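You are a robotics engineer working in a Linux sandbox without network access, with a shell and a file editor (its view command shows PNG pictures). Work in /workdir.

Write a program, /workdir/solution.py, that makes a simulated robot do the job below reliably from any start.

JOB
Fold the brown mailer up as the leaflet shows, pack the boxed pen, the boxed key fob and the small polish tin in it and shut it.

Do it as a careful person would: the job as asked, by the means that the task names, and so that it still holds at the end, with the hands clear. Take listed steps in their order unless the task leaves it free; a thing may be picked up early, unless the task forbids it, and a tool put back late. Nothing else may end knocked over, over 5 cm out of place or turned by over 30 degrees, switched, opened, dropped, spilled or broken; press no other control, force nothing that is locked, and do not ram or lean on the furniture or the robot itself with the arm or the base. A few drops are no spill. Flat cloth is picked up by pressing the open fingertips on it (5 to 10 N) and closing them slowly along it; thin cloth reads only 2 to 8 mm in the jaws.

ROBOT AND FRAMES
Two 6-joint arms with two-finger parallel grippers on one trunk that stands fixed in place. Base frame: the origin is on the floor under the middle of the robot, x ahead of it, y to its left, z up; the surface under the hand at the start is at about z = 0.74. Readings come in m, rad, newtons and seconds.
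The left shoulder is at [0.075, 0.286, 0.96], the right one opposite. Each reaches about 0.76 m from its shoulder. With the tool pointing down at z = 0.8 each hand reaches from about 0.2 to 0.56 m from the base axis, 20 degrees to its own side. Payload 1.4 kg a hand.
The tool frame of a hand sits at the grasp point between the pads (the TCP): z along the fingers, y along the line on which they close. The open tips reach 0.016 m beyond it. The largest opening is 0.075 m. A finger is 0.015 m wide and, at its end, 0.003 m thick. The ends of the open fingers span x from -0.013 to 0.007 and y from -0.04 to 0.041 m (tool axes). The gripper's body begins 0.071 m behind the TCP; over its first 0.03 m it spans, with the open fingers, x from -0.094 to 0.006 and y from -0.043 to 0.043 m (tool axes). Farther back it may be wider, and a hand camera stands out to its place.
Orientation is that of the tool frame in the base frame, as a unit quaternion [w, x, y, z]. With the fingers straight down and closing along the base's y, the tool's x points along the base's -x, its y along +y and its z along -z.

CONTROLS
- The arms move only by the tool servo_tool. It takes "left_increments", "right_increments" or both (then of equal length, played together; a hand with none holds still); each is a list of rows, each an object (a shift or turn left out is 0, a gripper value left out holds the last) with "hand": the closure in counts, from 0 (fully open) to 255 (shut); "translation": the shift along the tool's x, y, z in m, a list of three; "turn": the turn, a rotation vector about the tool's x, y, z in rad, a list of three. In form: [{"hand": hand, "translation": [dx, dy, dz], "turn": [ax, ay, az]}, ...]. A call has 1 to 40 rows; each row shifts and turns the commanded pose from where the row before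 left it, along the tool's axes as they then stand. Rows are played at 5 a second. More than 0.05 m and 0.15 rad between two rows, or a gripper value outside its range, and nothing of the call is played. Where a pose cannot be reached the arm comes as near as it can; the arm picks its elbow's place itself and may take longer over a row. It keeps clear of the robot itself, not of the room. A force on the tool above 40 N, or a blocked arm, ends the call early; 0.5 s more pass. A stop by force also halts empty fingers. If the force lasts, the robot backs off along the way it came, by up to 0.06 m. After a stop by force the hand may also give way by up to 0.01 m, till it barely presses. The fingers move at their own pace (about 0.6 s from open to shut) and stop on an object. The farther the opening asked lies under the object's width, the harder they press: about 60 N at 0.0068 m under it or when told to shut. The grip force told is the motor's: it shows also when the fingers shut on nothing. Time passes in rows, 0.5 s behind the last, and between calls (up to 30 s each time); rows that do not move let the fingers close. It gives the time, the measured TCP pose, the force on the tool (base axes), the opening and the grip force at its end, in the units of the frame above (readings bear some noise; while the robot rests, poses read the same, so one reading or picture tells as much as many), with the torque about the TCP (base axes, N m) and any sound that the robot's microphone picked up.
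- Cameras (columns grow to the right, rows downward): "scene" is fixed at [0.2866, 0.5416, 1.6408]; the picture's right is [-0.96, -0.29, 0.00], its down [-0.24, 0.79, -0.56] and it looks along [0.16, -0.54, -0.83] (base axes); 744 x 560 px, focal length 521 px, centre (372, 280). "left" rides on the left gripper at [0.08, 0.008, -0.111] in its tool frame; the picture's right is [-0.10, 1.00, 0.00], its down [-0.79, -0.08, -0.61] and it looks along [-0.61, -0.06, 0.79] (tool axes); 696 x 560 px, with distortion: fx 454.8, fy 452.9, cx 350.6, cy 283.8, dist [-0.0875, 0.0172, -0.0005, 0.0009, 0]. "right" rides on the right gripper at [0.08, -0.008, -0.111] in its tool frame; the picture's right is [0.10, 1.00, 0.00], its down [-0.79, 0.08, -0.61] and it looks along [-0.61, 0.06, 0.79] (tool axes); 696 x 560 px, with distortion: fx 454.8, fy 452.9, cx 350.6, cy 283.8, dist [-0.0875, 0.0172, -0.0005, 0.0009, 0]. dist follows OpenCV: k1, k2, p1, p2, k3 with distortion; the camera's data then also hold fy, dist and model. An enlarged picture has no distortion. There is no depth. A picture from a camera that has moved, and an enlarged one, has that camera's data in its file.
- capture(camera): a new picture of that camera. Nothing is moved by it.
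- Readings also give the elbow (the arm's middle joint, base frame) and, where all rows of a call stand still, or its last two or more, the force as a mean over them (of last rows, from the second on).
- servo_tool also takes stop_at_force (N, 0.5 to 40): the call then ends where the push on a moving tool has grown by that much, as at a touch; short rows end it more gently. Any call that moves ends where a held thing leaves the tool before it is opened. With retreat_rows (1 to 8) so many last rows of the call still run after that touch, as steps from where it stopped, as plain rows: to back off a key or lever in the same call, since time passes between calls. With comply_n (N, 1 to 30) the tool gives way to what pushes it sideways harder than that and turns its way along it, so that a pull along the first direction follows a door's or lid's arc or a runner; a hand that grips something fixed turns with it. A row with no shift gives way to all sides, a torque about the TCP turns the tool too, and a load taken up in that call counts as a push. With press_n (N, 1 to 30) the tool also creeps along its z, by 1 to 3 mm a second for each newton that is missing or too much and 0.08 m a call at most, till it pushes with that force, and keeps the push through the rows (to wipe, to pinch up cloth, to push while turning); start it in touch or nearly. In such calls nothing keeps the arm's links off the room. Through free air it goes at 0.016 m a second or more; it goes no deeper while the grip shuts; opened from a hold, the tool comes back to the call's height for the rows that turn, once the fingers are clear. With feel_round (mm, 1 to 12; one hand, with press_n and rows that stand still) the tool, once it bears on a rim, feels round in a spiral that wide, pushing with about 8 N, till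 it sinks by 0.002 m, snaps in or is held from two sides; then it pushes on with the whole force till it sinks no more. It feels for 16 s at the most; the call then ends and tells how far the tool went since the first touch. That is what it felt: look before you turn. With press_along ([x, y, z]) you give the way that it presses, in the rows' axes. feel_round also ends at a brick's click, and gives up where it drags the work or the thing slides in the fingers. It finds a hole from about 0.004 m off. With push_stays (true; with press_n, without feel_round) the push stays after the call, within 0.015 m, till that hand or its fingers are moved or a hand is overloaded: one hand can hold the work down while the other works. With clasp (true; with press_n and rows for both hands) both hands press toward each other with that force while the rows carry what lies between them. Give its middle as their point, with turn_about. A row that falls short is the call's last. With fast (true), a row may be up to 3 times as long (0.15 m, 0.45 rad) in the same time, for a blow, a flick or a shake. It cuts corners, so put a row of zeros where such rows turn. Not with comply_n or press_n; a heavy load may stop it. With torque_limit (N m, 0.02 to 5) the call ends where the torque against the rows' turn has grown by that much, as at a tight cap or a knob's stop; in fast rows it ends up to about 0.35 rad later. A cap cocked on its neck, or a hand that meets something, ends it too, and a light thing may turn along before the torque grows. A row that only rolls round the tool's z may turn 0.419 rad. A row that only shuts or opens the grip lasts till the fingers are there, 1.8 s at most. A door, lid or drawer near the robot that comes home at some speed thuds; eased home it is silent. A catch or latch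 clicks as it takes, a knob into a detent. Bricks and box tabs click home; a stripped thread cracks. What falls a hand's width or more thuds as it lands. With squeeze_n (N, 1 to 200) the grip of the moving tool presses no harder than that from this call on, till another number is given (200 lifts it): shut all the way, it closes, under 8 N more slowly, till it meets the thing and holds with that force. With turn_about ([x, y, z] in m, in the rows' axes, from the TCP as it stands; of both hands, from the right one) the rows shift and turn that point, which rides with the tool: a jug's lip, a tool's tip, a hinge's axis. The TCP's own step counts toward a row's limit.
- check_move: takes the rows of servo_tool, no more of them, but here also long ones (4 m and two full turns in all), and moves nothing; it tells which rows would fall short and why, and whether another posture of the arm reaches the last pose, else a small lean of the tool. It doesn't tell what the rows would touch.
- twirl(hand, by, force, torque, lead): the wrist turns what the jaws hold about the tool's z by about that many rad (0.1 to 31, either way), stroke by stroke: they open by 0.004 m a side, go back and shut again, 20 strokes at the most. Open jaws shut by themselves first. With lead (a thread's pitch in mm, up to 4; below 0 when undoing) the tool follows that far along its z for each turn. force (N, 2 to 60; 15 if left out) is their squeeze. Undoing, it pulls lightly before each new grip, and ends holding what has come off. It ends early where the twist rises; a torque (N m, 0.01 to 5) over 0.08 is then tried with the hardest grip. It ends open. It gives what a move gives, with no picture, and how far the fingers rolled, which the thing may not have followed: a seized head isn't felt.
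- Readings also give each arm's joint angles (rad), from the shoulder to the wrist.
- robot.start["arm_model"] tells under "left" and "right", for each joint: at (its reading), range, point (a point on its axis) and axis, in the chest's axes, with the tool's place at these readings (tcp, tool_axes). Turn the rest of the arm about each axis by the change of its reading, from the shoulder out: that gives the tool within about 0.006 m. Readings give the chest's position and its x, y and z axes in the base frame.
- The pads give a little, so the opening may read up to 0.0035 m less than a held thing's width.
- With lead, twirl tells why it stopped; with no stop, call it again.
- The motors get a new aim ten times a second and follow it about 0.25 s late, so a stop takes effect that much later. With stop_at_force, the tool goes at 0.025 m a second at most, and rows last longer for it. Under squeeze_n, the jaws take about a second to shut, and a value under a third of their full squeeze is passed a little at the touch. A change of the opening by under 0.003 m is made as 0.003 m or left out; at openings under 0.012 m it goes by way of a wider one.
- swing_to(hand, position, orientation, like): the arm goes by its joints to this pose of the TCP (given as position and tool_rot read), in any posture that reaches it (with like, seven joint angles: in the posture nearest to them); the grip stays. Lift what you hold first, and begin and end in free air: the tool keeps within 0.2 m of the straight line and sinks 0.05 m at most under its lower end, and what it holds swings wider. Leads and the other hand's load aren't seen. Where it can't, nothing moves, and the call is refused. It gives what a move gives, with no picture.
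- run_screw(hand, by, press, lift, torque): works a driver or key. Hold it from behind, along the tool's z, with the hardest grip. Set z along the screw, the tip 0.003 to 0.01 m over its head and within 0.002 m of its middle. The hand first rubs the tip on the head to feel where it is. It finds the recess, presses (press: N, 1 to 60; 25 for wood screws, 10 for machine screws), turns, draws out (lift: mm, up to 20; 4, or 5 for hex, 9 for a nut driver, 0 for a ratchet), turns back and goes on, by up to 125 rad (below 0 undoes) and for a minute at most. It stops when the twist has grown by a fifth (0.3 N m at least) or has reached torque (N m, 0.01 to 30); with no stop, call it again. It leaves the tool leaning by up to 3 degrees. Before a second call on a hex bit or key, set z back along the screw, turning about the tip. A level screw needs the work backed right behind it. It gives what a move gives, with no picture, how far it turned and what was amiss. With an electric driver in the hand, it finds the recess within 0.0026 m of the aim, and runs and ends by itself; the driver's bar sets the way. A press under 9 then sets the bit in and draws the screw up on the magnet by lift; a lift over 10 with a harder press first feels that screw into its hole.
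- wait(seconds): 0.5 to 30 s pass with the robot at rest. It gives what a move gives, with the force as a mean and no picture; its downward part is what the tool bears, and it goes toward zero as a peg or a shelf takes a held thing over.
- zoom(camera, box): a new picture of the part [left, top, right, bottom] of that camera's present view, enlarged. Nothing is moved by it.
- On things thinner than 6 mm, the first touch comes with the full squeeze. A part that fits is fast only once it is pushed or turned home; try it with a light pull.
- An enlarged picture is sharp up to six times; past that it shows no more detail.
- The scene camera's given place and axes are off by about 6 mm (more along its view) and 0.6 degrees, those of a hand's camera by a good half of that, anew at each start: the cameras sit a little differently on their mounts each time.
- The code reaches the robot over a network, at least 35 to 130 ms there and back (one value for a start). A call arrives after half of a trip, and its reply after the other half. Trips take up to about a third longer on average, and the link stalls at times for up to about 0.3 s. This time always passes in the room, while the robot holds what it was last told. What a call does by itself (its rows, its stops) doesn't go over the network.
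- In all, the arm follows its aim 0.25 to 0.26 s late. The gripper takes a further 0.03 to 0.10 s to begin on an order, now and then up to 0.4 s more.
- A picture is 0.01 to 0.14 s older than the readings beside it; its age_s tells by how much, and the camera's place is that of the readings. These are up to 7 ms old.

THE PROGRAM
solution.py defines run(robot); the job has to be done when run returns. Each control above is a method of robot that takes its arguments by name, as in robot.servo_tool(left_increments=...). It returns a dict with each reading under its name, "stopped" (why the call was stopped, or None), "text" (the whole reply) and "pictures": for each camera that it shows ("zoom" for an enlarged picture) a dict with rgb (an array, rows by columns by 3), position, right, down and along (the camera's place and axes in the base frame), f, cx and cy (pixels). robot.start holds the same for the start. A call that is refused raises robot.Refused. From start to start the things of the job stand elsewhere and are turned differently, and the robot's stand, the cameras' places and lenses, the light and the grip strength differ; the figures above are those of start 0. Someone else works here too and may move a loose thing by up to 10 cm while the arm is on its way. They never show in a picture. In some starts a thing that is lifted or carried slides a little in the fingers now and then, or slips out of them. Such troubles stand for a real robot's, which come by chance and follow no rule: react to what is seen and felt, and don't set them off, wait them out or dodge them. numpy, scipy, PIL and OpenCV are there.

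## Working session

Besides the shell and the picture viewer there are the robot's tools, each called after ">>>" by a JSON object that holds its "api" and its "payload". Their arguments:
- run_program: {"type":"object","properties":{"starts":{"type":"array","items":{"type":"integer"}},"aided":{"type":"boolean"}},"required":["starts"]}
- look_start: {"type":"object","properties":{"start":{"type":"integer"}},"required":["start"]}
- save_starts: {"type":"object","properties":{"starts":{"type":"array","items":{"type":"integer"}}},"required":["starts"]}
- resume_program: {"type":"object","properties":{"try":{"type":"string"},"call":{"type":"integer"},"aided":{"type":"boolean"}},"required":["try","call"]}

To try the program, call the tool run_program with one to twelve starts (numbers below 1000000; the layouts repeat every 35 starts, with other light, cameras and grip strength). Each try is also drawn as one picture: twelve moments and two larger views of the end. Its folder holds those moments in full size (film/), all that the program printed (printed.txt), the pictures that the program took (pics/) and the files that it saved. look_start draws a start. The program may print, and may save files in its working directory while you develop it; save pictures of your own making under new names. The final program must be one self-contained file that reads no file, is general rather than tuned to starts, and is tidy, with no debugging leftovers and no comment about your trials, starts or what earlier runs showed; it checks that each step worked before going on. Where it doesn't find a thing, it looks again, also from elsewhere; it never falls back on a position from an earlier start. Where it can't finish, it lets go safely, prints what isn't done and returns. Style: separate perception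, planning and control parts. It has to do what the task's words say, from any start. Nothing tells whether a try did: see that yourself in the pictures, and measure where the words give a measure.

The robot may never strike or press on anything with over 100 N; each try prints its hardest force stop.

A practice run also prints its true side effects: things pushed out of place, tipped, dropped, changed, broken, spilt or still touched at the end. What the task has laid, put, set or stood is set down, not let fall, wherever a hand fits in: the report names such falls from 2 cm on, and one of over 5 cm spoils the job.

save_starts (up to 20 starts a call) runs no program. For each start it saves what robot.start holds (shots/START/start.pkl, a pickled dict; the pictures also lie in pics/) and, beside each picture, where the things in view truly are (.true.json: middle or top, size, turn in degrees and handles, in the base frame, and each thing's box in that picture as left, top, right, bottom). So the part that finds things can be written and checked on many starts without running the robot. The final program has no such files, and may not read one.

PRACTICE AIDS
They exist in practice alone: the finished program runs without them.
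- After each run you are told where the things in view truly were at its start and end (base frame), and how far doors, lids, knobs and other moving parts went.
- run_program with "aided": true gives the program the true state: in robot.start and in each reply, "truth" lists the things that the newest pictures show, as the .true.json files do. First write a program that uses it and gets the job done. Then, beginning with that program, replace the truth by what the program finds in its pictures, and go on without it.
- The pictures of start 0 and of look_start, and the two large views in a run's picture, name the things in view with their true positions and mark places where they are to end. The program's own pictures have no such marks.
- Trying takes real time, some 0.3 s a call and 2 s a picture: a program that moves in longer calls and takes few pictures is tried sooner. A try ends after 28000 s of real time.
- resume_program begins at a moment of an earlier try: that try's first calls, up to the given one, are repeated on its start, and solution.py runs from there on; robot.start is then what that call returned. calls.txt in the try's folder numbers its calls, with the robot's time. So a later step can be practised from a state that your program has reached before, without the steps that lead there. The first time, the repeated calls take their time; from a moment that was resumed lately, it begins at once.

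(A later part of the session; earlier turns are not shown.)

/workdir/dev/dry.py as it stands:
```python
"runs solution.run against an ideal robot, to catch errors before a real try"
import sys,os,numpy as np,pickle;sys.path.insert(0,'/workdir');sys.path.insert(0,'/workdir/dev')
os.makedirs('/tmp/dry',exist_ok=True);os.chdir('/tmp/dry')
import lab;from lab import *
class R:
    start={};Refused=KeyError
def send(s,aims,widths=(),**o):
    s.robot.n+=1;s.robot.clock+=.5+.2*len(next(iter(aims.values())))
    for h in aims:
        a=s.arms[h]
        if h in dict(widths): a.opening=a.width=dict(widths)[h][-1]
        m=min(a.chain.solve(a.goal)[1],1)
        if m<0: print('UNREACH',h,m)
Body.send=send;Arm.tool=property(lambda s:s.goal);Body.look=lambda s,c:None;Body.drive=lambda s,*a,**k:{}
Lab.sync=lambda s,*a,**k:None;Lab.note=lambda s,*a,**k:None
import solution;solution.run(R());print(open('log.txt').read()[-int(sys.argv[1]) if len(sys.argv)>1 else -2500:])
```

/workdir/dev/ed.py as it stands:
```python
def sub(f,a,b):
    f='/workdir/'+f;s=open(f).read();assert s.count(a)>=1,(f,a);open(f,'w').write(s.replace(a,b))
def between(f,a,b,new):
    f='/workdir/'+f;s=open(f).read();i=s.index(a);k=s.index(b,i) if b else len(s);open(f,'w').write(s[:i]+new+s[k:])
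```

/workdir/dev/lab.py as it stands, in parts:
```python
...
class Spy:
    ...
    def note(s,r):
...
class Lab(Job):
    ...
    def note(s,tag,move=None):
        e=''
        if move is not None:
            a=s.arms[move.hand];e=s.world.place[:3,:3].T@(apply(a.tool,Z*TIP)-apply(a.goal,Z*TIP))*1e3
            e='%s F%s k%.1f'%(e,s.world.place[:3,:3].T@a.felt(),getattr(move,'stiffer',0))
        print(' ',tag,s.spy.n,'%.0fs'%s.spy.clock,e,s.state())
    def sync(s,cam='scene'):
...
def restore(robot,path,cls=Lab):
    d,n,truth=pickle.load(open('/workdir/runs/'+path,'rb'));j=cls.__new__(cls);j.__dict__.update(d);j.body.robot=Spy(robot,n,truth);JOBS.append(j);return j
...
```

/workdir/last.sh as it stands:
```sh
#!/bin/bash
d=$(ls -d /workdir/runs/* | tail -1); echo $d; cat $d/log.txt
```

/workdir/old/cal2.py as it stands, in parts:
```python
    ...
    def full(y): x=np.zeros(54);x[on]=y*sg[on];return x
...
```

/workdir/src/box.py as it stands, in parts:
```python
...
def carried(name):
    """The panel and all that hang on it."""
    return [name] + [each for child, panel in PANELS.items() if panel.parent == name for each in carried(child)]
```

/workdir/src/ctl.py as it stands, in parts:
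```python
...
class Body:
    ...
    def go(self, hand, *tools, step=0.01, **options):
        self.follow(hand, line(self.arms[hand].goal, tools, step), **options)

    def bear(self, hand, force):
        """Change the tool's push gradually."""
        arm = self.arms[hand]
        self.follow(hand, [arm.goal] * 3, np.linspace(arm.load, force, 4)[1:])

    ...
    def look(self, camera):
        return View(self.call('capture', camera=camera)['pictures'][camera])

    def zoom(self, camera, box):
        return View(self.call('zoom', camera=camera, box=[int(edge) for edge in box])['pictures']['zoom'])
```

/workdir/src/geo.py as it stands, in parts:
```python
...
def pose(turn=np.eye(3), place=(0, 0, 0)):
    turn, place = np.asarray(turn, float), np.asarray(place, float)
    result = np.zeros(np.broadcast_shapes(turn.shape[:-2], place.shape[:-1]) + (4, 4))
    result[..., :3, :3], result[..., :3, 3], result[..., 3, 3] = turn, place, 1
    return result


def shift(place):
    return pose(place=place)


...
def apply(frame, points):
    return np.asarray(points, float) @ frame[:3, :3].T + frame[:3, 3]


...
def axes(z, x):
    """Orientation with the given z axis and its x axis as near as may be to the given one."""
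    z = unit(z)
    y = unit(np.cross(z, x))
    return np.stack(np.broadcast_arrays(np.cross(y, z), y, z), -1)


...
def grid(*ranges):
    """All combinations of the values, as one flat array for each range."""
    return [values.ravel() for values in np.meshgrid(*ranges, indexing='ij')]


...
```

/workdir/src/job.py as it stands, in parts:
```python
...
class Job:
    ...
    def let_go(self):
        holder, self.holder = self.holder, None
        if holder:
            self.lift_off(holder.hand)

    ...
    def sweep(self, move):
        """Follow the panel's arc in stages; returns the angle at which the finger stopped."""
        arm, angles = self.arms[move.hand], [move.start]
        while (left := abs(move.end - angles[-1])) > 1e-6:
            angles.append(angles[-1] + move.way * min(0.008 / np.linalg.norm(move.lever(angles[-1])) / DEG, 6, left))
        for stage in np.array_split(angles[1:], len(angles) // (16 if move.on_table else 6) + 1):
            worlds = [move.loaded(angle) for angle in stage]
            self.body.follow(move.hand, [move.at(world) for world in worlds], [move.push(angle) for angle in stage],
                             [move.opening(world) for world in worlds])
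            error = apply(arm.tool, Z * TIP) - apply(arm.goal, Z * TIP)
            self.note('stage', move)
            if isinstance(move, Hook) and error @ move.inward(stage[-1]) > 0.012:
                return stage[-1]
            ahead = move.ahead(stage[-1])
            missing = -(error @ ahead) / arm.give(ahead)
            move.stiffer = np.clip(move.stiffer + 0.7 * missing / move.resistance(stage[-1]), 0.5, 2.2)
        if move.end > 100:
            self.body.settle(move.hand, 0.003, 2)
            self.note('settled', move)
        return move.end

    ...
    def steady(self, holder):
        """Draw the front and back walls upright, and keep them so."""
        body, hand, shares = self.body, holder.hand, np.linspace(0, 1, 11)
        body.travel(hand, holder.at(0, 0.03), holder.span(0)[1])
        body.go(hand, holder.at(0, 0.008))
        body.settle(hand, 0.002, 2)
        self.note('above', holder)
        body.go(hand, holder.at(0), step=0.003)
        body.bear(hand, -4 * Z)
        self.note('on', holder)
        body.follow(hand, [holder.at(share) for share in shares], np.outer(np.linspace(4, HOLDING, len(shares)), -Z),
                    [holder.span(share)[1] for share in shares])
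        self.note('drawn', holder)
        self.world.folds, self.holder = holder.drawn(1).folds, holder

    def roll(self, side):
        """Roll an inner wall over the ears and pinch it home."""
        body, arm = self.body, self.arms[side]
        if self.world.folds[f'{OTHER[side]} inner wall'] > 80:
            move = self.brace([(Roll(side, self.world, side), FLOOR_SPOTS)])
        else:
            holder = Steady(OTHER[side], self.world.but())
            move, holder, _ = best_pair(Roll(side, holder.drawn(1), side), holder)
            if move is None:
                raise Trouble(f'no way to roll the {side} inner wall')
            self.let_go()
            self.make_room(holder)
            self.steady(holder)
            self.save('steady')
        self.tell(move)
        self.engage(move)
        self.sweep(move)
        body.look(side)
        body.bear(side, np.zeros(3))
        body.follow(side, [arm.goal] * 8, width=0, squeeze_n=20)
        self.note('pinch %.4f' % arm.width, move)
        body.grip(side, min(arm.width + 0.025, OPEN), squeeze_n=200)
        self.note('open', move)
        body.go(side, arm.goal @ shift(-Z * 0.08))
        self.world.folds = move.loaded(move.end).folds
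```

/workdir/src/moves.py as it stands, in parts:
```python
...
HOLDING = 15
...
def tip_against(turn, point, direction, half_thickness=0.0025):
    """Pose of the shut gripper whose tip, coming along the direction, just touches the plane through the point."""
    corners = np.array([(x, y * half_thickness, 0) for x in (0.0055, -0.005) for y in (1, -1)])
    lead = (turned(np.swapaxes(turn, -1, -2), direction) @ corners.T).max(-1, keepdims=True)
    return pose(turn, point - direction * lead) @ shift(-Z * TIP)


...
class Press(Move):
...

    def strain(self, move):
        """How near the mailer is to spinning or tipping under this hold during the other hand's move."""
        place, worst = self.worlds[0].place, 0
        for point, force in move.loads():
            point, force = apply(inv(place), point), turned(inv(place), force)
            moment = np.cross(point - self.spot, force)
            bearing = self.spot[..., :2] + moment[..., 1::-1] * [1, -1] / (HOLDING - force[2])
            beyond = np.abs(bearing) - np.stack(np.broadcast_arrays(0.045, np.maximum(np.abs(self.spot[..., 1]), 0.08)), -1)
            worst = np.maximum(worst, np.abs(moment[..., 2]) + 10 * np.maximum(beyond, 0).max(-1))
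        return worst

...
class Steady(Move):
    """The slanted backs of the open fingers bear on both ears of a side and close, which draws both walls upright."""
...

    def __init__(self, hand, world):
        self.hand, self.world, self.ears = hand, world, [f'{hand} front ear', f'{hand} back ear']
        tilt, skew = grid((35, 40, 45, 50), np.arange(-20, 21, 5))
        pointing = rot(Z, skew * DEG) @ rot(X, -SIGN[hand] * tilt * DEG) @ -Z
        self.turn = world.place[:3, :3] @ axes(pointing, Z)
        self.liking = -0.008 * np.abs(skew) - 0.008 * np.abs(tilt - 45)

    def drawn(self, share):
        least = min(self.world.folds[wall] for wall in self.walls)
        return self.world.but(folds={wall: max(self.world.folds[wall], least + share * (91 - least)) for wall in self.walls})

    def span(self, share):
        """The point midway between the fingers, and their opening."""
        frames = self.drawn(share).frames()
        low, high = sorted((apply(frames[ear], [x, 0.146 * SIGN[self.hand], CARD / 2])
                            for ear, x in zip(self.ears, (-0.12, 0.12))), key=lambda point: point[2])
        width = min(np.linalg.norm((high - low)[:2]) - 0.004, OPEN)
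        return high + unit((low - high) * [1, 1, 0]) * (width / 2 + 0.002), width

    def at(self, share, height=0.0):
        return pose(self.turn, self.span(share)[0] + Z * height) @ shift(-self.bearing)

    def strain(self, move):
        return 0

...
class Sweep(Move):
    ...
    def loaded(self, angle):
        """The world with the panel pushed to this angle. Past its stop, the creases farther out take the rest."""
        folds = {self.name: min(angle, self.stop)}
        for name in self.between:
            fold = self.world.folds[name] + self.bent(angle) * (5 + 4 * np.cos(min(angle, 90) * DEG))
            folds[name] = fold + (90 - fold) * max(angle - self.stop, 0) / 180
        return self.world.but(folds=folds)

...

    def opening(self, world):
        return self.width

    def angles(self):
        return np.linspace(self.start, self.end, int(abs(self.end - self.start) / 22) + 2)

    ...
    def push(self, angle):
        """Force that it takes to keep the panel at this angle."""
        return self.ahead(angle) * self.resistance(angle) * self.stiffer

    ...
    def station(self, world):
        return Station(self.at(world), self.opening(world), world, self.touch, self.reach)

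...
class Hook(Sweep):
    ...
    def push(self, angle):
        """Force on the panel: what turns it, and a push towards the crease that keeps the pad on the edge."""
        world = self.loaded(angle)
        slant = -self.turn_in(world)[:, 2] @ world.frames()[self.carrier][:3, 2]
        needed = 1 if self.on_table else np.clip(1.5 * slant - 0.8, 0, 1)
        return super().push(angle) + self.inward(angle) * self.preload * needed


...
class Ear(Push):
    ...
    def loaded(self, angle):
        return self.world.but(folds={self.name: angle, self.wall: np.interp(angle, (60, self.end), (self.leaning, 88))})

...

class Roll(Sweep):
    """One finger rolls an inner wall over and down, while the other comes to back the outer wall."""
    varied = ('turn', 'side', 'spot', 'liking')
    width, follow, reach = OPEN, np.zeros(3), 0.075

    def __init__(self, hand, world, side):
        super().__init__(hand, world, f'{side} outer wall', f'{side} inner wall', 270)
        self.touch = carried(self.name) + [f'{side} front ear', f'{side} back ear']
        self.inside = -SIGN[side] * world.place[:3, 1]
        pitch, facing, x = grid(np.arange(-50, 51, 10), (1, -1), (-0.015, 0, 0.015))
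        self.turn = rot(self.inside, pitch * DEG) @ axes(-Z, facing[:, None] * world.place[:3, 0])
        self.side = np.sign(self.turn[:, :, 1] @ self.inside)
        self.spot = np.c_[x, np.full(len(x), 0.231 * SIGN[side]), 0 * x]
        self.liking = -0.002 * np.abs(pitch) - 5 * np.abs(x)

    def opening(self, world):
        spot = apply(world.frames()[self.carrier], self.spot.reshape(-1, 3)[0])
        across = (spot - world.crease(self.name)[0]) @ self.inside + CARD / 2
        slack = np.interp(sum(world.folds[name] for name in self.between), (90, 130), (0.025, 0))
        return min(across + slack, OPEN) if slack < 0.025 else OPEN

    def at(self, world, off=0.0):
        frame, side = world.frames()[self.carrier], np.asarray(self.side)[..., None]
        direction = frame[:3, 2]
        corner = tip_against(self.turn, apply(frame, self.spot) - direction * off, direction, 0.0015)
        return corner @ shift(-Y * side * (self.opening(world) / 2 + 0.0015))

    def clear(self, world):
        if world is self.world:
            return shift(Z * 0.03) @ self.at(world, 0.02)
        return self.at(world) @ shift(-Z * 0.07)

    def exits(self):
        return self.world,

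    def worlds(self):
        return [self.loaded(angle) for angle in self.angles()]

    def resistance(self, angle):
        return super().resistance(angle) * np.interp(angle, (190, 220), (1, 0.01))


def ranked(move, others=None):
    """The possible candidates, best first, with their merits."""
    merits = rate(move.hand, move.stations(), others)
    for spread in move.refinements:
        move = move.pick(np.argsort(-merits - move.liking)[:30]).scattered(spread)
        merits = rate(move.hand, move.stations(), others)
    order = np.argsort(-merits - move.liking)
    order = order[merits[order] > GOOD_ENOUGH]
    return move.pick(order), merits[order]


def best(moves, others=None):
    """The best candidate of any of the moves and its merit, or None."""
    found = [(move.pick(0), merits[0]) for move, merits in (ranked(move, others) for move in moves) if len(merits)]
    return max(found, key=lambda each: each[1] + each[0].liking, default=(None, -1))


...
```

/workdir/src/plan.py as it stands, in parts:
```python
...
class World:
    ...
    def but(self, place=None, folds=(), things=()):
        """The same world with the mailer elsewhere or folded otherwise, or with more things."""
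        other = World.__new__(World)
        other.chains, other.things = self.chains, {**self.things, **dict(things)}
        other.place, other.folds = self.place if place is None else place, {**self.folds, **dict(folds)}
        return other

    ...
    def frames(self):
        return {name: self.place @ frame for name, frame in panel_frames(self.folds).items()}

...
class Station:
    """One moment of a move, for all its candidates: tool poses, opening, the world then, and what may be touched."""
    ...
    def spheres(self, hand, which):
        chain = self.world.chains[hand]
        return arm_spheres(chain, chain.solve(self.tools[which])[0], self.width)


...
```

```bash
cd /workdir; ./last.sh | cut -c1-190 | sed 's/(0.4[^)]*)//' | tail -42
```

```text
/workdir/runs/053_start17
  above 362 633s [1.1 1.3 0.4] F[ 0.1 -0.8 -0.3] k0.0  FW=77 BW=69 L=9 LFE=89 LBE=81 RFE=87 RBE~80 ROW=45 RWT=18
  on 364 636s [-2.5  0.4  1.1] F[ 0.  -1.3 -3.2] k0.0  FW=77 BW=70 L=9 LFE=89 LBE=81 RFE=87 RBE~80 ROW=45 RWT=18
  drawn 365 638s [2.8 3.1 3.9] F[  0.8  -4.2 -15.7] k0.0  FW=88 BW=81 L=7 LFE=85 LBE=80 RFE=87 RBE~80 ROW=45 RWT=18
CK steady 365
Roll right right outer wall 270 z [ 6.4 -0.  -7.7] x [-7.7 -0.  -6.4] spot [   0. -231.    0.] f0.00 
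  in 371 646s [ 1.8 -1.2  4.2] F[ 1.1  0.6 -2.1] k1.0  FW=88 BW=81 L=7 LFE=84 LBE=80 RFE~87 RBE=80 ROW=41 RWT=29 RIW=6
  stage 372 648s [2.4 3.4 5. ] F[ 0.5  0.4 -1.2] k1.0  FW=88 BW=81 L=7 LFE=84 LBE=80 RFE=88 RBE=85 ROW=69 RWT=24 RIW=4
  stage 373 650s [1.6 1.  4. ] F[ 0.   0.5 -1.1] k0.5  FW=88 BW=81 L=7 LFE=84 LBE=80 RFE=90 RBE=90 ROW=90 RWT=24 RIW=4
  stage 374 652s [1.8 0.7 3.6] F[ 1.6  1.6 -2. ] k0.5  FW=88 BW=81 L=7 LFE=84 LBE=80 RFE=90 RBE=90 ROW=90 RWT=42 RIW=12
  stage 375 654s [ 2.  -0.4  5. ] F[ 0.2  0.6 -1.9] k0.7  FW=88 BW=81 L=7 LFE=84 LBE=79 RFE=90 RBE=91 ROW=90 RWT=52 RIW=24
  stage 376 656s [ 2.4 -1.6  3.3] F[-0.5 -0.1 -1.1] k0.9  FW=88 BW=81 L=7 LFE=84 LBE=79 RFE=90 RBE=90 ROW=89 RWT=70 RIW=35
  stage 377 657s [ 4.1 -1.5  9.8] F[ 1.8  0.9 -3.9] k1.1  FW=88 BW=81 L=7 LFE=84 LBE=79 RFE=90 RBE=93 ROW=90 RWT=73 RIW=51
   !! 378 stopped stopped in row 5 (right hand): the held thing left the tool; the commanded pose is now the measured one
CK fail 379
  File "/workdir/src/job.py", line 176, in sweep
    self.body.follow(move.hand, [move.at(world) for world in worlds], [move.push(angle) for angle in stage],
    ~~~~~~~~~~~~~~~~^^^^^^^^^^^^^^^^^^^^^^^^^^^^^^^^^^^^^^^^^^^^^^^^^^^^^^^^^^^^^^^^^^^^^^^^^^^^^^^^^^^^^^^^
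                     [move.opening(world) for world in worlds])
                     ^^^^^^^^^^^^^^^^^^^^^^^^^^^^^^^^^^^^^^^^^^
  File "/workdir/src/ctl.py", line 158, in follow
    self.send({hand: aims}, {} if width is None else {hand: np.broadcast_to(width, len(path))}, **options)
    ~~~~~~~~~^^^^^^^^^^^^^^^^^^^^^^^^^^^^^^^^^^^^^^^^^^^^^^^^^^^^^^^^^^^^^^^^^^^^^^^^^^^^^^^^^^^^^^^^^^^^^
  File "/workdir/src/ctl.py", line 135, in send
    raise Trouble(reply['stopped'] or short[0])
geo.Trouble: stopped in row 5 (right hand): the held thing left the tool; the commanded pose is now the measured one

real 42
```

```bash
cd /workdir; cat > /tmp/e.py <<'EOF'
import sys;sys.path.insert(0,'/workdir/dev')
from ed import *
sub('src/moves.py','''        width = min(np.linalg.norm((high - low)[:2]) - 0.004, OPEN)
''','''        width = min(np.linalg.norm((high - low)[:2]) + 0.003 - 0.016 * share, OPEN)
''')
between('src/moves.py','class Roll(Sweep)','def ranked','''class Roll(Sweep):
    """One of the open fingers rolls an inner wall over and down, until the two stand on either side of the wall."""
    varied = ('turn', 'side', 'spot', 'liking')
    width, follow, reach = OPEN, np.zeros(3), 0.075

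    def __init__(self, hand, world, side):
        super().__init__(hand, world, f'{side} outer wall', f'{side} inner wall', 228)
        self.touch = carried(self.name) + [f'{side} front ear', f'{side} back ear']
        self.inside = -SIGN[side] * world.place[:3, 1]
        pitch, skew, facing, x = grid(np.arange(-50, 51, 5), (-6, 0, 6), (1, -1), (-0.02, -0.01, 0, 0.015))
        self.turn = rot(Z, skew * DEG) @ rot(self.inside, pitch * DEG) @ axes(-Z, facing[:, None] * world.place[:3, 0])
        self.side = np.sign(self.turn[:, :, 1] @ self.inside)
        self.spot = np.c_[x, np.full(len(x), 0.231 * SIGN[side]), 0 * x]
        self.liking = -0.002 * np.abs(pitch) - 5 * np.abs(x) - 0.02 * np.abs(skew)

    def at(self, world, off=0.0):
        frame, side = world.frames()[self.carrier], np.asarray(self.side)[..., None]
        direction = frame[:3, 2]
        corner = tip_against(self.turn, apply(frame, self.spot) - direction * off, direction, 0.0015)
        return corner @ shift(-Y * side * (OPEN / 2 + 0.0015))

    def astride(self):
        """Where the fingers close on the double wall."""
        point = apply(self.loaded(270).frames()[self.carrier], self.spot) - self.inside * 0.0049
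        return tip_against(self.turn, point, -Z)

    def clear(self, world):
        return shift(Z * 0.03) @ self.at(world, 0.02)

    def exits(self):
        return self.world,

    def worlds(self):
        return [self.loaded(angle) for angle in self.angles()]

    def stations(self):
        done = self.loaded(270)
        return super().stations() + [Station(self.astride(), OPEN, done, self.touch, self.reach),
                                     Station(self.astride() @ shift(-Z * 0.08), 0.035, done)]


''')
sub('src/moves.py','''    def opening(self, world):
        return self.width

''','')
sub('src/moves.py','Station(self.at(world), self.opening(world), world,','Station(self.at(world), self.width, world,')
sub('src/job.py','''            worlds = [move.loaded(angle) for angle in stage]
            self.body.follow(move.hand, [move.at(world) for world in worlds], [move.push(angle) for angle in stage],
                             [move.opening(world) for world in worlds])
''','''            self.body.follow(move.hand, [move.at(move.loaded(angle)) for angle in stage], [move.push(angle) for angle in stage])
''')
sub('src/job.py','''        body.bear(side, np.zeros(3))
        body.follow(side, [arm.goal] * 8, width=0, squeeze_n=20)
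''','''        body.go(side, move.astride(), step=0.005)
        self.note('astride', move)
        body.follow(side, [arm.goal] * 8, width=0, squeeze_n=20)
''')
sub('src/job.py','move.loaded(move.end).folds\n','move.loaded(270).folds\n')
EOF
python3 /tmp/e.py; python3 dev/dry.py | cut -c1-150
```

```text
CK steady 363
Roll right right outer wall 228 z [ 5.7  0.  -8.2] x [-8.2  0.  -5.7] spot [ -10. -231.   -0.] f0.00 
CK roll 378
CK free 380
real 1
```

>>> {"api": "resume_program", "payload": {"try": "runs/052_start17", "call": 356, "aided": true}}

```text
start 17: the program ran to its end; ended at 672 s after 35 calls; force stops 0; side effects: mb box right side is still touched; mb box right inner is still touched; picture: runs/054_start17/film.png
truly, at the start (base frame, m): brown mailer middle [0.341, 0.09, 0.741], turned -69.0 degrees; boxed pen middle [0.413, -0.265, 0.766], turned -139.0 degrees; brown mailer inside top [0.345, 0.092, 0.743], turned -69.0 degrees; boxed key fob middle [0.37, -0.329, 0.766], turned -139.0 degrees; small polish tin middle [0.29, -0.226, 0.766], turned -139.0 degrees; brown mailer front wall middle [0.251, 0.055, 0.741], turned to 0.0 degrees (shut 90.0, open 0.0); order board middle [0.365, -0.267, 0.749], turned -139.0 degrees; brown mailer right front ear middle [0.299, -0.064, 0.741], turned to -0.0 degrees (shut 90.0, open 0.0); brown mailer right outer wall middle [0.392, -0.039, 0.741], turned to 0.0 degrees (shut 90.0, open 0.0); brown mailer left front ear middle [0.206, 0.174, 0.741], turned to -0.0 degrees (shut 90.0, open 0.0); brown mailer right inner wall middle [0.42, -0.111, 0.741], turned to 0.0 degrees (shut 90.0, open 0.0); brown mailer right wall top middle [0.406, -0.076, 0.741], turned to 0.0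 degrees (shut 90.0, open 0.0); brown mailer back wall middle [0.432, 0.125, 0.741], turned to -0.0 degrees (shut 90.0, open 0.0); brown mailer left outer wall middle [0.291, 0.219, 0.741], turned to 0.0 degrees (shut 90.0, open 0.0); brown mailer right back ear middle [0.477, 0.006, 0.741], turned to 0.0 degrees (shut 90.0, open 0.0); brown mailer left wall top middle [0.276, 0.256, 0.741], turned to 0.0 degrees (shut 90.0, open 0.0)
truly, at the end (base frame, m): brown mailer middle [0.389, 0.119, 0.757], turned -98.0 degrees; boxed pen middle [0.413, -0.265, 0.766], turned -139.0 degrees; brown mailer inside top [0.392, 0.119, 0.759], turned -98.0 degrees; small polish tin middle [0.29, -0.226, 0.766], turned -139.0 degrees; brown mailer right inner wall middle [0.375, 0.051, 0.837], turned to 83.1 degrees (shut 90.0, open 0.0); brown mailer right wall top middle [0.37, 0.016, 0.842], turned to 23.8 degrees (shut 90.0, open 0.0); brown mailer right outer wall middle [0.373, 0.016, 0.804], turned to 81.6 degrees (shut 90.0, open 0.0); brown mailer right front ear middle [0.336, 0.029, 0.802], turned to 88.2 degrees (shut 90.0, open 0.0); brown mailer right back ear middle [0.419, 0.018, 0.812], turned to 86.3 degrees (shut 90.0, open 0.0); brown mailer left lid wing middle [0.493, 0.238, 0.875], turned to 1.3 degrees (shut 90.0, open 0.0); brown mailer left back ear middle [0.447, 0.221, 0.789], turned to 80.0 degrees (shut 90.0, open 0.0); brown mailer left front ear middle [0.363, 0.235, 0.779], turned to 72.9 degrees (shut 90.0, open 0.0); brown mailer left wall top middle [0.412, 0.295, 0.745], turned to 0.2 degrees (shut 90.0, open 0.0); brown mailer left outer wall middle [0.407, 0.256, 0.745], turned to 5.8 degrees (shut 90.0, open 0.0); brown mailer right lid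 wing middle [0.462, 0.004, 0.901], turned to -0.1 degrees (shut 90.0, open 0.0); brown mailer front wall middle [0.323, 0.131, 0.788], turned to 84.1 degrees (shut 90.0, open 0.0)
truly, parts that move: brown mailer front wall turns from 90 (shut) to 0 (open) degrees: 0 at the start, 0 to 92.2 on the way, 84.1 at the end; brown mailer right front ear turns from 90 (shut) to 0 (open) degrees: -0 at the start, -0 to 101.5 on the way, 88.2 at the end; brown mailer right outer wall turns from 90 (shut) to 0 (open) degrees: 0 at the start, 0 to 90.7 on the way, 81.6 at the end; brown mailer left front ear turns from 90 (shut) to 0 (open) degrees: -0 at the start, -0 to 90.1 on the way, 72.9 at the end; brown mailer right inner wall turns from 90 (shut) to 0 (open) degrees: 0 at the start, 0 to 105.9 on the way, 83.1 at the end; brown mailer right wall top turns from 90 (shut) to 0 (open) degrees: 0 at the start, 0 to 52.7 on the way, 23.8 at the end; brown mailer back wall turns from 90 (shut) to 0 (open) degrees: -0 at the start, -0 to 71.1 on the way, 71.1 at the end; brown mailer left outer wall turns from 90 (shut) to 0 (open) degrees: 0 at the start, 0 to 9.7 on the way, 5.8 at the end
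```

```bash
cd /workdir; ./last.sh | cut -c1-190 | sed 's/(0.4[^)]*)//' | tail -42
```

```text
/workdir/runs/054_start17
  above 362 633s [ 0.5  2.6 -0.6] F[ 0.4 -1.9 -1.1] k0.0  FW=77 BW=69 L=9 LFE=89 LBE=81 RFE=87 RBE~80 ROW=45 RWT=18
  on 364 636s [-2.3  1.8  1.2] F[-0.1 -1.9 -5.3] k0.0  FW=76 BW=69 L=9 LFE=90 LBE=81 RFE=87 RBE~80 ROW=45 RWT=18
  drawn 365 638s [-3.6  3.8  0.3] F[  2.   -4.6 -15.2] k0.0  FW=92 BW=70 L=9 LFE=83 LBE=81 RFE=88 RBE~80 ROW=44 RWT=18
CK steady 365
Roll right right outer wall 228 z [ 5.7  0.  -8.2] x [-8.2  0.  -5.7] spot [ -10. -231.   -0.] f0.00 
  in 371 646s [ 0.7 -0.4  4.6] F[ 1.5  0.6 -2.5] k1.0  FW=92 BW=70 L=9 LFE=83 LBE=81 RFE=88 RBE~80 ROW=44 RWT=27 RIW=5
  stage 372 648s [1.6 2.8 3.7] F[-0.2  0.1 -0.3] k1.0  FW=92 BW=70 L~9 LFE=83 LBE=81 RFE=89 RBE=81 ROW=69 RWT=24 RIW=4
  stage 373 650s [ 1.5 -0.   3. ] F[-0.3  0.4 -0.1] k0.5  FW=92 BW=70 L~9 LFE=83 LBE=81 RFE=89 RBE=88 ROW=86 RWT=25 RIW=4
  stage 374 651s [ 0.7 -0.5  3.1] F[ 0.5  1.3 -1.5] k0.5  FW=92 BW=70 L~9 LFE=83 LBE=81 RFE=90 RBE=93 ROW=90 RWT=35 RIW=9
  stage 375 653s [ 1.3 -0.9  4.3] F[-0.2  0.7 -1.4] k0.7  FW=92 BW=70 L~9 LFE=83 LBE=81 RFE=90 RBE=98 ROW=90 RWT=53 RIW=13
  stage 376 655s [ 1.5 -0.4  4. ] F[ 0.1  0.2 -2.7] k1.0  FW=92 BW=70 L~9 LFE=83 LBE=81 RFE=90 RBE=97 ROW=90 RWT=51 RIW=43
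  stage 377 656s [ 1.7  0.8 11.8] F[ 1.8  0.5 -7.7] k1.2  FW=92 BW=70 L~9 LFE=84 LBE=81 RFE=100 RBE=95 ROW=91 RWT=38 RIW=73
  stage 378 658s [ 5.5 13.  17. ] F[ 1.2 -3.3 -5.8] k1.6  FW=91 BW=70 L~9 LFE=84 LBE=81 RFE=102 RBE=94 ROW=91 RWT=29 RIW=92
  settled 380 659s [ 5.4  9.5 13.6] F[ 3.2 -4.6 -9.3] k2.2  FW=91 BW=70 L~9 LFE=84 LBE=81 RFE=102 RBE=93 ROW=91 RWT=26 RIW=98
  astride 382 661s [10.7 17.7 19.2] F[ 0.7 -2.1 -1.4] k2.2  FW=91 BW=70 L~9 LFE=84 LBE=81 RFE=90 RBE=92 ROW=90 RWT=26 RIW=96
  pinch 0.0511 383 665s [12.6 19.2 19.2] F[ 1.4 -0.6 -4.7] k2.2  FW=91 BW=71 L~9 LFE=84 LBE=81 RFE=90 RBE=91 ROW=90 RWT=21 RIW=106
  open 384 666s [12.8 19.4 16.6] F[ 0.9 -0.8 -4.2] k2.2  FW=92 BW=71 L~9 LFE=84 LBE=81 RFE=90 RBE=90 ROW=89 RWT=30 RIW=91
  rolled 387 668s  (0.397 0.131 0.759 y-9 t10) FW=90 BW=71 L~9 LFE~74 LBE=81 LOW=10 RFE=89 RBE=86 ROW=81 RWT=26 RIW=80
CK roll 387
  free 391 672s  (0.389 0.119 0.757 y-8 t7) FW=84 BW~75 L~7 LFE=73 LBE=80 LOW=6 RFE=88 RBE=86 ROW=82 RWT=24 RIW=83
CK free 391
real 55
```

```bash
cd /workdir; cat > /tmp/e.py <<'EOF'
import sys;sys.path.insert(0,'/workdir/dev')
from ed import *
sub('src/job.py','''        body.bear(hand, -4 * Z)
        self.note('on', holder)
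        body.follow(hand, [holder.at(share) for share in shares], np.outer(np.linspace(4, HOLDING, len(shares)), -Z),
                    [holder.span(share)[1] for share in shares])
''','''        body.bear(hand, -HOLDING / 2 * Z)
        body.bear(hand, -HOLDING * Z)
        self.note('on', holder)
        body.follow(hand, [holder.at(share) for share in shares], -HOLDING * Z, [holder.span(share)[1] for share in shares])
''')
sub('src/job.py','np.linspace(0, 1, 11)','np.linspace(0, 1, 16)')
sub('src/moves.py','+ 0.003 - 0.016 * share','+ 0.002 - 0.012 * share')
EOF
python3 /tmp/e.py; python3 dev/dry.py | cut -c1-150
```

```text
CK steady 364
Roll right right outer wall 228 z [ 5.7  0.  -8.2] x [-8.2  0.  -5.7] spot [ -10. -231.   -0.] f0.00 
CK roll 379
CK free 381
real 1
```

>>> {"api": "resume_program", "payload": {"try": "runs/052_start17", "call": 356, "aided": true}}

```text
start 17: the program ran to its end; ended at 676 s after 36 calls; force stops 0; side effects: mb box right inner is still touched; picture: runs/055_start17/film.png
truly, at the start (base frame, m): brown mailer middle [0.341, 0.09, 0.741], turned -69.0 degrees; boxed pen middle [0.413, -0.265, 0.766], turned -139.0 degrees; brown mailer inside top [0.345, 0.092, 0.743], turned -69.0 degrees; boxed key fob middle [0.37, -0.329, 0.766], turned -139.0 degrees; small polish tin middle [0.29, -0.226, 0.766], turned -139.0 degrees; brown mailer front wall middle [0.251, 0.055, 0.741], turned to 0.0 degrees (shut 90.0, open 0.0); order board middle [0.365, -0.267, 0.749], turned -139.0 degrees; brown mailer right front ear middle [0.299, -0.064, 0.741], turned to -0.0 degrees (shut 90.0, open 0.0); brown mailer right outer wall middle [0.392, -0.039, 0.741], turned to 0.0 degrees (shut 90.0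, open 0.0); brown mailer left front ear middle [0.206, 0.174, 0.741], turned to -0.0 degrees (shut 90.0, open 0.0); brown mailer right inner wall middle [0.42, -0.111, 0.741], turned to 0.0 degrees (shut 90.0, open 0.0); brown mailer right wall top middle [0.406, -0.076, 0.741], turned to 0.0 degrees (shut 90.0, open 0.0); brown mailer back wall middle [0.432, 0.125, 0.741], turned to -0.0 degrees (shut 90.0, open 0.0); brown mailer left outer wall middle [0.291, 0.219, 0.741], turned to 0.0 degrees (shut 90.0, open 0.0); brown mailer right back ear middle [0.477, 0.006, 0.741], turned to 0.0 degrees (shut 90.0, open 0.0); brown mailer left wall top middle [0.276, 0.256, 0.741], turned to 0.0 degrees (shut 90.0, open 0.0)
truly, at the end (base frame, m): brown mailer middle [0.432, 0.151, 0.741], turned -84.0 degrees; boxed pen middle [0.413, -0.265, 0.766], turned -139.0 degrees; brown mailer inside top [0.436, 0.152, 0.743], turned -84.0 degrees; small polish tin middle [0.29, -0.226, 0.766], turned -139.0 degrees; brown mailer right front ear middle [0.404, 0.047, 0.778], turned to 86.8 degrees (shut 90.0, open 0.0); brown mailer right inner wall middle [0.441, 0.055, 0.822], turned to 68.3 degrees (shut 90.0, open 0.0); brown mailer right wall top middle [0.444, 0.021, 0.81], turned to 31.6 degrees (shut 90.0, open 0.0); brown mailer left front ear middle [0.384, 0.251, 0.778], turned to 81.7 degrees (shut 90.0, open 0.0); brown mailer left back ear middle [0.464, 0.259, 0.781], turned to 80.8 degrees (shut 90.0, open 0.0); brown mailer left lid wing middle [0.504, 0.278, 0.87], turned to 1.3 degrees (shut 90.0, open 0.0); brown mailer right outer wall middle [0.443, 0.034, 0.774], turned to 66.3 degrees (shut 90.0, open 0.0); brown mailer left outer wall middle [0.418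, 0.29, 0.742], turned to 0.0 degrees (shut 90.0, open 0.0); brown mailer front wall middle [0.367, 0.145, 0.777], turned to 84.0 degrees (shut 90.0, open 0.0); brown mailer left wall top middle [0.414, 0.329, 0.742], turned to 0.0 degrees (shut 90.0, open 0.0); brown mailer right back ear middle [0.485, 0.052, 0.781], turned to 82.1 degrees (shut 90.0, open 0.0); brown mailer left inner wall middle [0.411, 0.367, 0.742], turned to -0.0 degrees (shut 90.0, open 0.0)
truly, parts that move: brown mailer front wall turns from 90 (shut) to 0 (open) degrees: 0 at the start, 0 to 92.2 on the way, 84 at the end; brown mailer right front ear turns from 90 (shut) to 0 (open) degrees: -0 at the start, -0 to 97.9 on the way, 86.8 at the end; brown mailer right outer wall turns from 90 (shut) to 0 (open) degrees: 0 at the start, 0 to 90.6 on the way, 66.3 at the end; brown mailer left front ear turns from 90 (shut) to 0 (open) degrees: -0 at the start, -0 to 89.4 on the way, 81.7 at the end; brown mailer right inner wall turns from 90 (shut) to 0 (open) degrees: 0 at the start, 0 to 108.8 on the way, 68.3 at the end; brown mailer right wall top turns from 90 (shut) to 0 (open) degrees: 0 at the start, 0 to 60.6 on the way, 31.6 at the end; brown mailer back wall turns from 90 (shut) to 0 (open) degrees: -0 at the start, -0 to 76.3 on the way, 76.2 at the end; brown mailer left outer wall turns from 90 (shut) to 0 (open) degrees: 0 at the start, 0 to 0 on the way, 0 at the end
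```

```bash
cd /workdir; ./last.sh | cut -c1-190 | sed 's/(0.4[^)]*)//' | tail -42
```

```text
/workdir/runs/055_start17
  above 362 633s [ 0.5  1.9 -0.6] F[ 0.  -1.4 -0.7] k0.0  FW=77 BW=69 L=9 LFE=89 LBE=81 RFE=87 RBE~80 ROW=45 RWT=18
  on 365 637s [-1.   1.5  1.9] F[ -0.2  -2.  -14.8] k0.0  FW=77 BW=69 L=9 LFE=89 LBE=81 RFE=87 RBE~80 ROW=45 RWT=18
  drawn 366 640s [-6.6 -0.1  7.1] F[  2.8  -4.8 -17.9] k0.0  FW=92 BW=76 L=8 LFE=80 LBE=81 RFE=88 RBE~80 ROW~45 RWT=18
CK steady 366
Roll right right outer wall 228 z [ 5.7  0.  -8.2] x [-8.2  0.  -5.7] spot [ -10. -231.   -0.] f0.00 
  in 372 648s [ 1.2 -0.4  2.9] F[-0.1  0.  -0.8] k1.0  FW=92 BW=76 L=8 LFE=81 LBE=81 RFE~88 RBE~80 ROW=49 RWT=22 RIW=3
  stage 373 650s [0.9 1.7 4.9] F[ 0.   0.3 -0.8] k1.0  FW=92 BW=75 L~8 LFE=81 LBE=81 RFE=89 RBE=83 ROW=70 RWT=22 RIW=3
  stage 374 652s [0.9 1.5 3.2] F[ 0.1  0.5 -1.1] k0.6  FW=92 BW=74 L~8 LFE=81 LBE=81 RFE=89 RBE=88 ROW=86 RWT=25 RIW=4
  stage 375 654s [0.8 0.6 3.4] F[ 0.4  1.  -1.2] k0.5  FW=92 BW=74 L~8 LFE=81 LBE=81 RFE=90 RBE=92 ROW=90 RWT=35 RIW=9
  stage 376 655s [1.2 0.1 4.7] F[ 0.5  0.9 -2.4] k0.6  FW=92 BW=74 L~8 LFE=81 LBE=81 RFE=90 RBE=96 ROW=90 RWT=53 RIW=13
  stage 377 657s [1.5 0.8 6. ] F[ 0.6  0.3 -3.2] k0.9  FW=92 BW=75 L~8 LFE=81 LBE=81 RFE=90 RBE=98 ROW=90 RWT=61 RIW=30
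  stage 378 658s [2.  0.3 6.4] F[ 1.1  0.3 -6.3] k1.2  FW=91 BW=74 L~8 LFE=81 LBE=81 RFE=98 RBE=95 ROW=91 RWT=46 RIW=72
  stage 379 660s [ 3.6  8.9 10.2] F[ 1.1 -2.7 -4.8] k1.4  FW=91 BW=75 L~8 LFE=81 LBE=81 RFE=98 RBE=94 ROW=91 RWT=40 RIW=91
  settled 381 662s [3.7 6.2 6.6] F[ 1.1 -4.2 -4.2] k1.8  FW=91 BW=75 L~8 LFE=81 LBE=81 RFE=97 RBE=93 ROW=90 RWT=37 RIW=98
  astride 383 663s [ 5.3 11.6 13.6] F[ 1.1 -0.8 -2.3] k1.8  FW=91 BW=75 L=8 LFE=81 LBE=81 RFE=90 RBE=92 ROW=90 RWT=37 RIW=94
  pinch 0.0378 384 668s [ 7.8 11.9 13.8] F[ 1.3 -0.2 -4.4] k1.8  FW=91 BW=76 L=8 LFE=82 LBE=81 RFE=90 RBE=90 ROW=90 RWT=34 RIW=109
  open 385 670s [ 8.3 12.6 13.1] F[ 1.1 -0.3 -4.2] k1.8  FW=91 BW=76 L=8 LFE=82 LBE=81 RFE=90 RBE=89 ROW=89 RWT=37 RIW=97
  rolled 388 672s   FW=91 BW=76 L=8 LFE~81 LBE=81 RFE=90 RBE=89 ROW=88 RWT=40 RIW=89
CK roll 388
  free 392 675s   FW=84 BW~77 L~5 LFE=82 LBE=81 RFE=87 RBE=82 ROW=66 RWT=32 RIW=68
CK free 392
real 59
```

```bash
cd /workdir; cat > /tmp/e.py <<'EOF'
import sys;sys.path.insert(0,'/workdir/dev')
from ed import *
between('src/moves.py','    def span(self, share):','    def strain(self, move):\n        return 0','''    def span(self, share):
        """The point midway between the fingers, and their opening."""
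        frames = self.drawn(share).frames()
        front, back = (apply(frames[ear], [x, 0.143 * SIGN[self.hand], CARD / 2])
                       for ear, x in zip(self.ears, (-0.1216, 0.1216)))
        middle = np.r_[(front + back)[:2] / 2, max(front[2], back[2])]
        return middle, min(np.linalg.norm((back - front)[:2]) - 0.013 - 0.006 * share, OPEN)

    def at(self, share, height=0.0):
        turn = rot(self.world.place[:3, 1], self.cant) @ self.turn
        return pose(turn, self.span(share)[0] + Z * height) @ shift(-self.bearing)

''')
sub('src/moves.py','''    def __init__(self, hand, world):
        self.hand, self.world, self.ears = hand, world, [f'{hand} front ear', f'{hand} back ear']
''','''    def __init__(self, hand, world, cant):
        self.hand, self.world, self.cant, self.ears = hand, world, cant, [f'{hand} front ear', f'{hand} back ear']
''')
sub('src/job.py','self.world.but())\n            move, holder, _','self.world.but(), 0)\n            move, holder, _')
EOF
python3 /tmp/e.py
cat > solution.py <<'EOF'
import sys; sys.path.insert(0,'/workdir/dev')
from lab import *
@quiet
def run(robot):
    j=restore(robot,'052_start17/ck_side.pkl');w=j.world;b=j.body
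    j.let_go();note=j.note;j.note=lambda t,m=None:note(t,m) if t in('drawn',) else None
    for cant,du in ((3,0),(3,0),(0,0),(6,0),(9,0),(-3,0),(3,4),(3,-4)):
        ww=w.but();ww.place=ww.place@shift([du*1e-3,0,0])
        h,q=best([Steady('left',ww,cant*DEG)],j.arms['right'].spheres());print(cant,du,'from %.0f %.0f'%(w.folds['front wall'],w.folds['back wall']),(w.place[:3,:3].T@h.turn)[:,2]*10,'w %.0f %.0f'%(h.span(0)[1]*1e3,h.span(1)[1]*1e3))
        j.steady(h);j.let_go();j.sync('scene')
EOF
python3 dev/dry.py | cut -c1-150
```

```text
3 0 from 77 69 [ 2.  -7.4 -6.4] w 63 16
3 0 from 91 91 [ 2.6 -7.2 -6.4] w 22 16
0 0 from 91 91 [ 2.4 -6.6 -7.1] w 22 16
6 0 from 91 91 [ 2.6 -7.2 -6.4] w 22 16
9 0 from 91 91 [ 2.6 -7.2 -6.4] w 22 16
-3 0 from 91 91 [ 2.  -7.4 -6.4] w 22 16
3 4 from 91 91 [ 2.6 -7.2 -6.4] w 22 16
3 -4 from 91 91 [ 2.6 -7.2 -6.4] w 22 16
real 1
```

>>> {"api": "resume_program", "payload": {"try": "runs/052_start17", "call": 356, "aided": true}}

```text
start 17: the program ran to its end; ended at 748 s after 90 calls; force stops 0; side effects: none; picture: runs/056_start17/film.png
truly, at the start (base frame, m): brown mailer middle [0.341, 0.09, 0.741], turned -69.0 degrees; boxed pen middle [0.413, -0.265, 0.766], turned -139.0 degrees; brown mailer inside top [0.345, 0.092, 0.743], turned -69.0 degrees; boxed key fob middle [0.37, -0.329, 0.766], turned -139.0 degrees; small polish tin middle [0.29, -0.226, 0.766], turned -139.0 degrees; brown mailer front wall middle [0.251, 0.055, 0.741], turned to 0.0 degrees (shut 90.0, open 0.0); order board middle [0.365, -0.267, 0.749], turned -139.0 degrees; brown mailer right front ear middle [0.299, -0.064, 0.741], turned to -0.0 degrees (shut 90.0, open 0.0); brown mailer right outer wall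 middle [0.392, -0.039, 0.741], turned to 0.0 degrees (shut 90.0, open 0.0); brown mailer left front ear middle [0.206, 0.174, 0.741], turned to -0.0 degrees (shut 90.0, open 0.0); brown mailer right inner wall middle [0.42, -0.111, 0.741], turned to 0.0 degrees (shut 90.0, open 0.0); brown mailer right wall top middle [0.406, -0.076, 0.741], turned to 0.0 degrees (shut 90.0, open 0.0); brown mailer back wall middle [0.432, 0.125, 0.741], turned to -0.0 degrees (shut 90.0, open 0.0); brown mailer left outer wall middle [0.291, 0.219, 0.741], turned to 0.0 degrees (shut 90.0, open 0.0); brown mailer right back ear middle [0.477, 0.006, 0.741], turned to 0.0 degrees (shut 90.0, open 0.0); brown mailer left wall top middle [0.276, 0.256, 0.741], turned to 0.0 degrees (shut 90.0, open 0.0)
truly, at the end (base frame, m): brown mailer middle [0.446, 0.156, 0.741], turned -85.0 degrees; boxed pen middle [0.413, -0.265, 0.766], turned -139.0 degrees; brown mailer inside top [0.449, 0.156, 0.743], turned -85.0 degrees; boxed key fob middle [0.37, -0.329, 0.766], turned -139.0 degrees; small polish tin middle [0.29, -0.226, 0.766], turned -139.0 degrees; brown mailer left front ear middle [0.397, 0.262, 0.778], turned to 69.5 degrees (shut 90.0, open 0.0); brown mailer left back ear middle [0.479, 0.268, 0.78], turned to 70.6 degrees (shut 90.0, open 0.0); brown mailer left lid wing middle [0.516, 0.281, 0.871], turned to 1.2 degrees (shut 90.0, open 0.0); brown mailer right inner wall middle [0.461, -0.028, 0.818], turned to 1.1 degrees (shut 90.0, open 0.0); brown mailer left outer wall middle [0.434, 0.294, 0.742], turned to 0.5 degrees (shut 90.0, open 0.0); brown mailer left wall top middle [0.431, 0.333, 0.742], turned to 0.2 degrees (shut 90.0, open 0.0); brown mailer left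 inner wall middle [0.427, 0.371, 0.743], turned to 0.1 degrees (shut 90.0, open 0.0); brown mailer right wall top middle [0.459, -0.006, 0.787], turned to 17.5 degrees (shut 90.0, open 0.0); brown mailer right front ear middle [0.417, 0.051, 0.778], turned to 86.8 degrees (shut 90.0, open 0.0); brown mailer right lid wing middle [0.536, 0.044, 0.871], turned to -0.1 degrees (shut 90.0, open 0.0); brown mailer right outer wall middle [0.457, 0.024, 0.763], turned to 36.7 degrees (shut 90.0, open 0.0)
truly, parts that move: brown mailer front wall turns from 90 (shut) to 0 (open) degrees: 0 at the start, 0 to 92.3 on the way, 90.9 at the end; brown mailer right front ear turns from 90 (shut) to 0 (open) degrees: -0 at the start, -0 to 88.2 on the way, 86.8 at the end; brown mailer right outer wall turns from 90 (shut) to 0 (open) degrees: 0 at the start, 0 to 45.3 on the way, 36.7 at the end; brown mailer left front ear turns from 90 (shut) to 0 (open) degrees: -0 at the start, -0 to 89.1 on the way, 69.5 at the end; brown mailer right inner wall turns from 90 (shut) to 0 (open) degrees: 0 at the start, 0 to 1.4 on the way, 1.1 at the end; brown mailer right wall top turns from 90 (shut) to 0 (open) degrees: 0 at the start, 0 to 18.1 on the way, 17.5 at the end; brown mailer back wall turns from 90 (shut) to 0 (open) degrees: -0 at the start, -0 to 87.2 on the way, 78 at the end; brown mailer left outer wall turns from 90 (shut) to 0 (open) degrees: 0 at the start, 0 to 3 on the way, 0.5 at the end
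```

```bash
cd /workdir; ./last.sh | cut -c1-150 | sed 's/(0.4[^)]*)//' | tail -42
```

```text
/workdir/runs/056_start17
3 0 from 77 69 [ 2.  -7.4 -6.4] w 63 16
  drawn 366 640s [0.6 4.3 2.1] F[  0.4  -3.7 -14.2] k0.0  FW=92 BW=78 L=8 LFE=78 LBE=81 RFE=88 RBE~80 ROW~44 RWT=18
3 0 from 85 80 [ 2.  -7.4 -6.4] w 42 16
  drawn 377 655s [ 0.4  2.5 -0.5] F[ -0.6  -2.7 -13.4] k0.0  FW=92 BW=84 L=8 LFE=75 LBE=81 RFE~87 RBE~80 ROW~42 RWT=18
0 0 from 84 80 [ 1.8 -6.8 -7.1] w 42 17
  drawn 388 670s [ 0.1  4.9 -1. ] F[  1.4  -4.1 -16.1] k0.0  FW=92 BW=78 L=8 LFE=70 LBE=80 RFE~87 RBE~80 ROW~41 RWT=18
6 0 from 85 79 [ 2.  -7.4 -6.4] w 44 18
  drawn 399 685s [1.2 3.6 1.3] F[  0.7  -3.7 -14.6] k0.0  FW=92 BW=78 L=8 LFE=68 LBE=79 RFE~87 RBE~80 ROW~40 RWT=18
9 0 from 84 79 [ 2.  -7.4 -6.4] w 45 19
  drawn 410 700s [0. 3. 3.] F[  0.9  -3.6 -16.4] k0.0  FW=92 BW=78 L=8 LFE=69 LBE=78 RFE~87 RBE~80 ROW~39 RWT=18
-3 0 from 85 78 [ 1.8 -6.8 -7.1] w 46 19
  drawn 421 715s [ 1.5  9.3 -2. ] F[  1.5  -5.  -16.5] k0.0  FW=91 BW=84 L=8 LFE=62 LBE=75 LOW=2 RFE~87 RBE~80 ROW~41 RWT=18
3 4 from 85 78 [ 2.  -7.4 -6.4] w 47 20
  drawn 432 730s [-0.6  4.7  0. ] F[  1.4  -4.1 -14.7] k0.0  FW=92 BW=78 L=8 LFE=64 LBE=73 LOW=2 RFE~87 RBE~80 ROW~40 RWT=18
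3 -4 from 84 80 [ 1.8 -6.8 -7.1] w 46 20
  drawn 443 745s [-2.4  5.3  0.3] F[  1.7  -5.  -17.4] k0.0  FW=91 BW=78 L=8 LFE=63 LBE=71 LOW=3 RFE~87 RBE~80 ROW~42 RWT=18
real 106
```

```bash
cd /workdir; cat > solution.py <<'EOF'
import sys; sys.path.insert(0,'/workdir/dev')
from lab import *
@quiet
def run(robot):
    j=restore(robot,'052_start17/ck_side.pkl');w=j.world;b=j.body
    j.let_go();note=j.note
    def nt(t,m=None):
        note(t,m)
        if t in('on','drawn'):
            b.look('left');c=b.look('scene');p=c.px(apply(inv(c.T)@w.place,[0,.11,.07]));b.zoom('scene',[p[0]-80,p[1]-60,p[0]+80,p[1]+60])
    j.note=nt
    h,q=best([Steady('left',w.but(),3*DEG)],j.arms['right'].spheres())
    j.steady(h)
EOF

```

```text
(no output)
```

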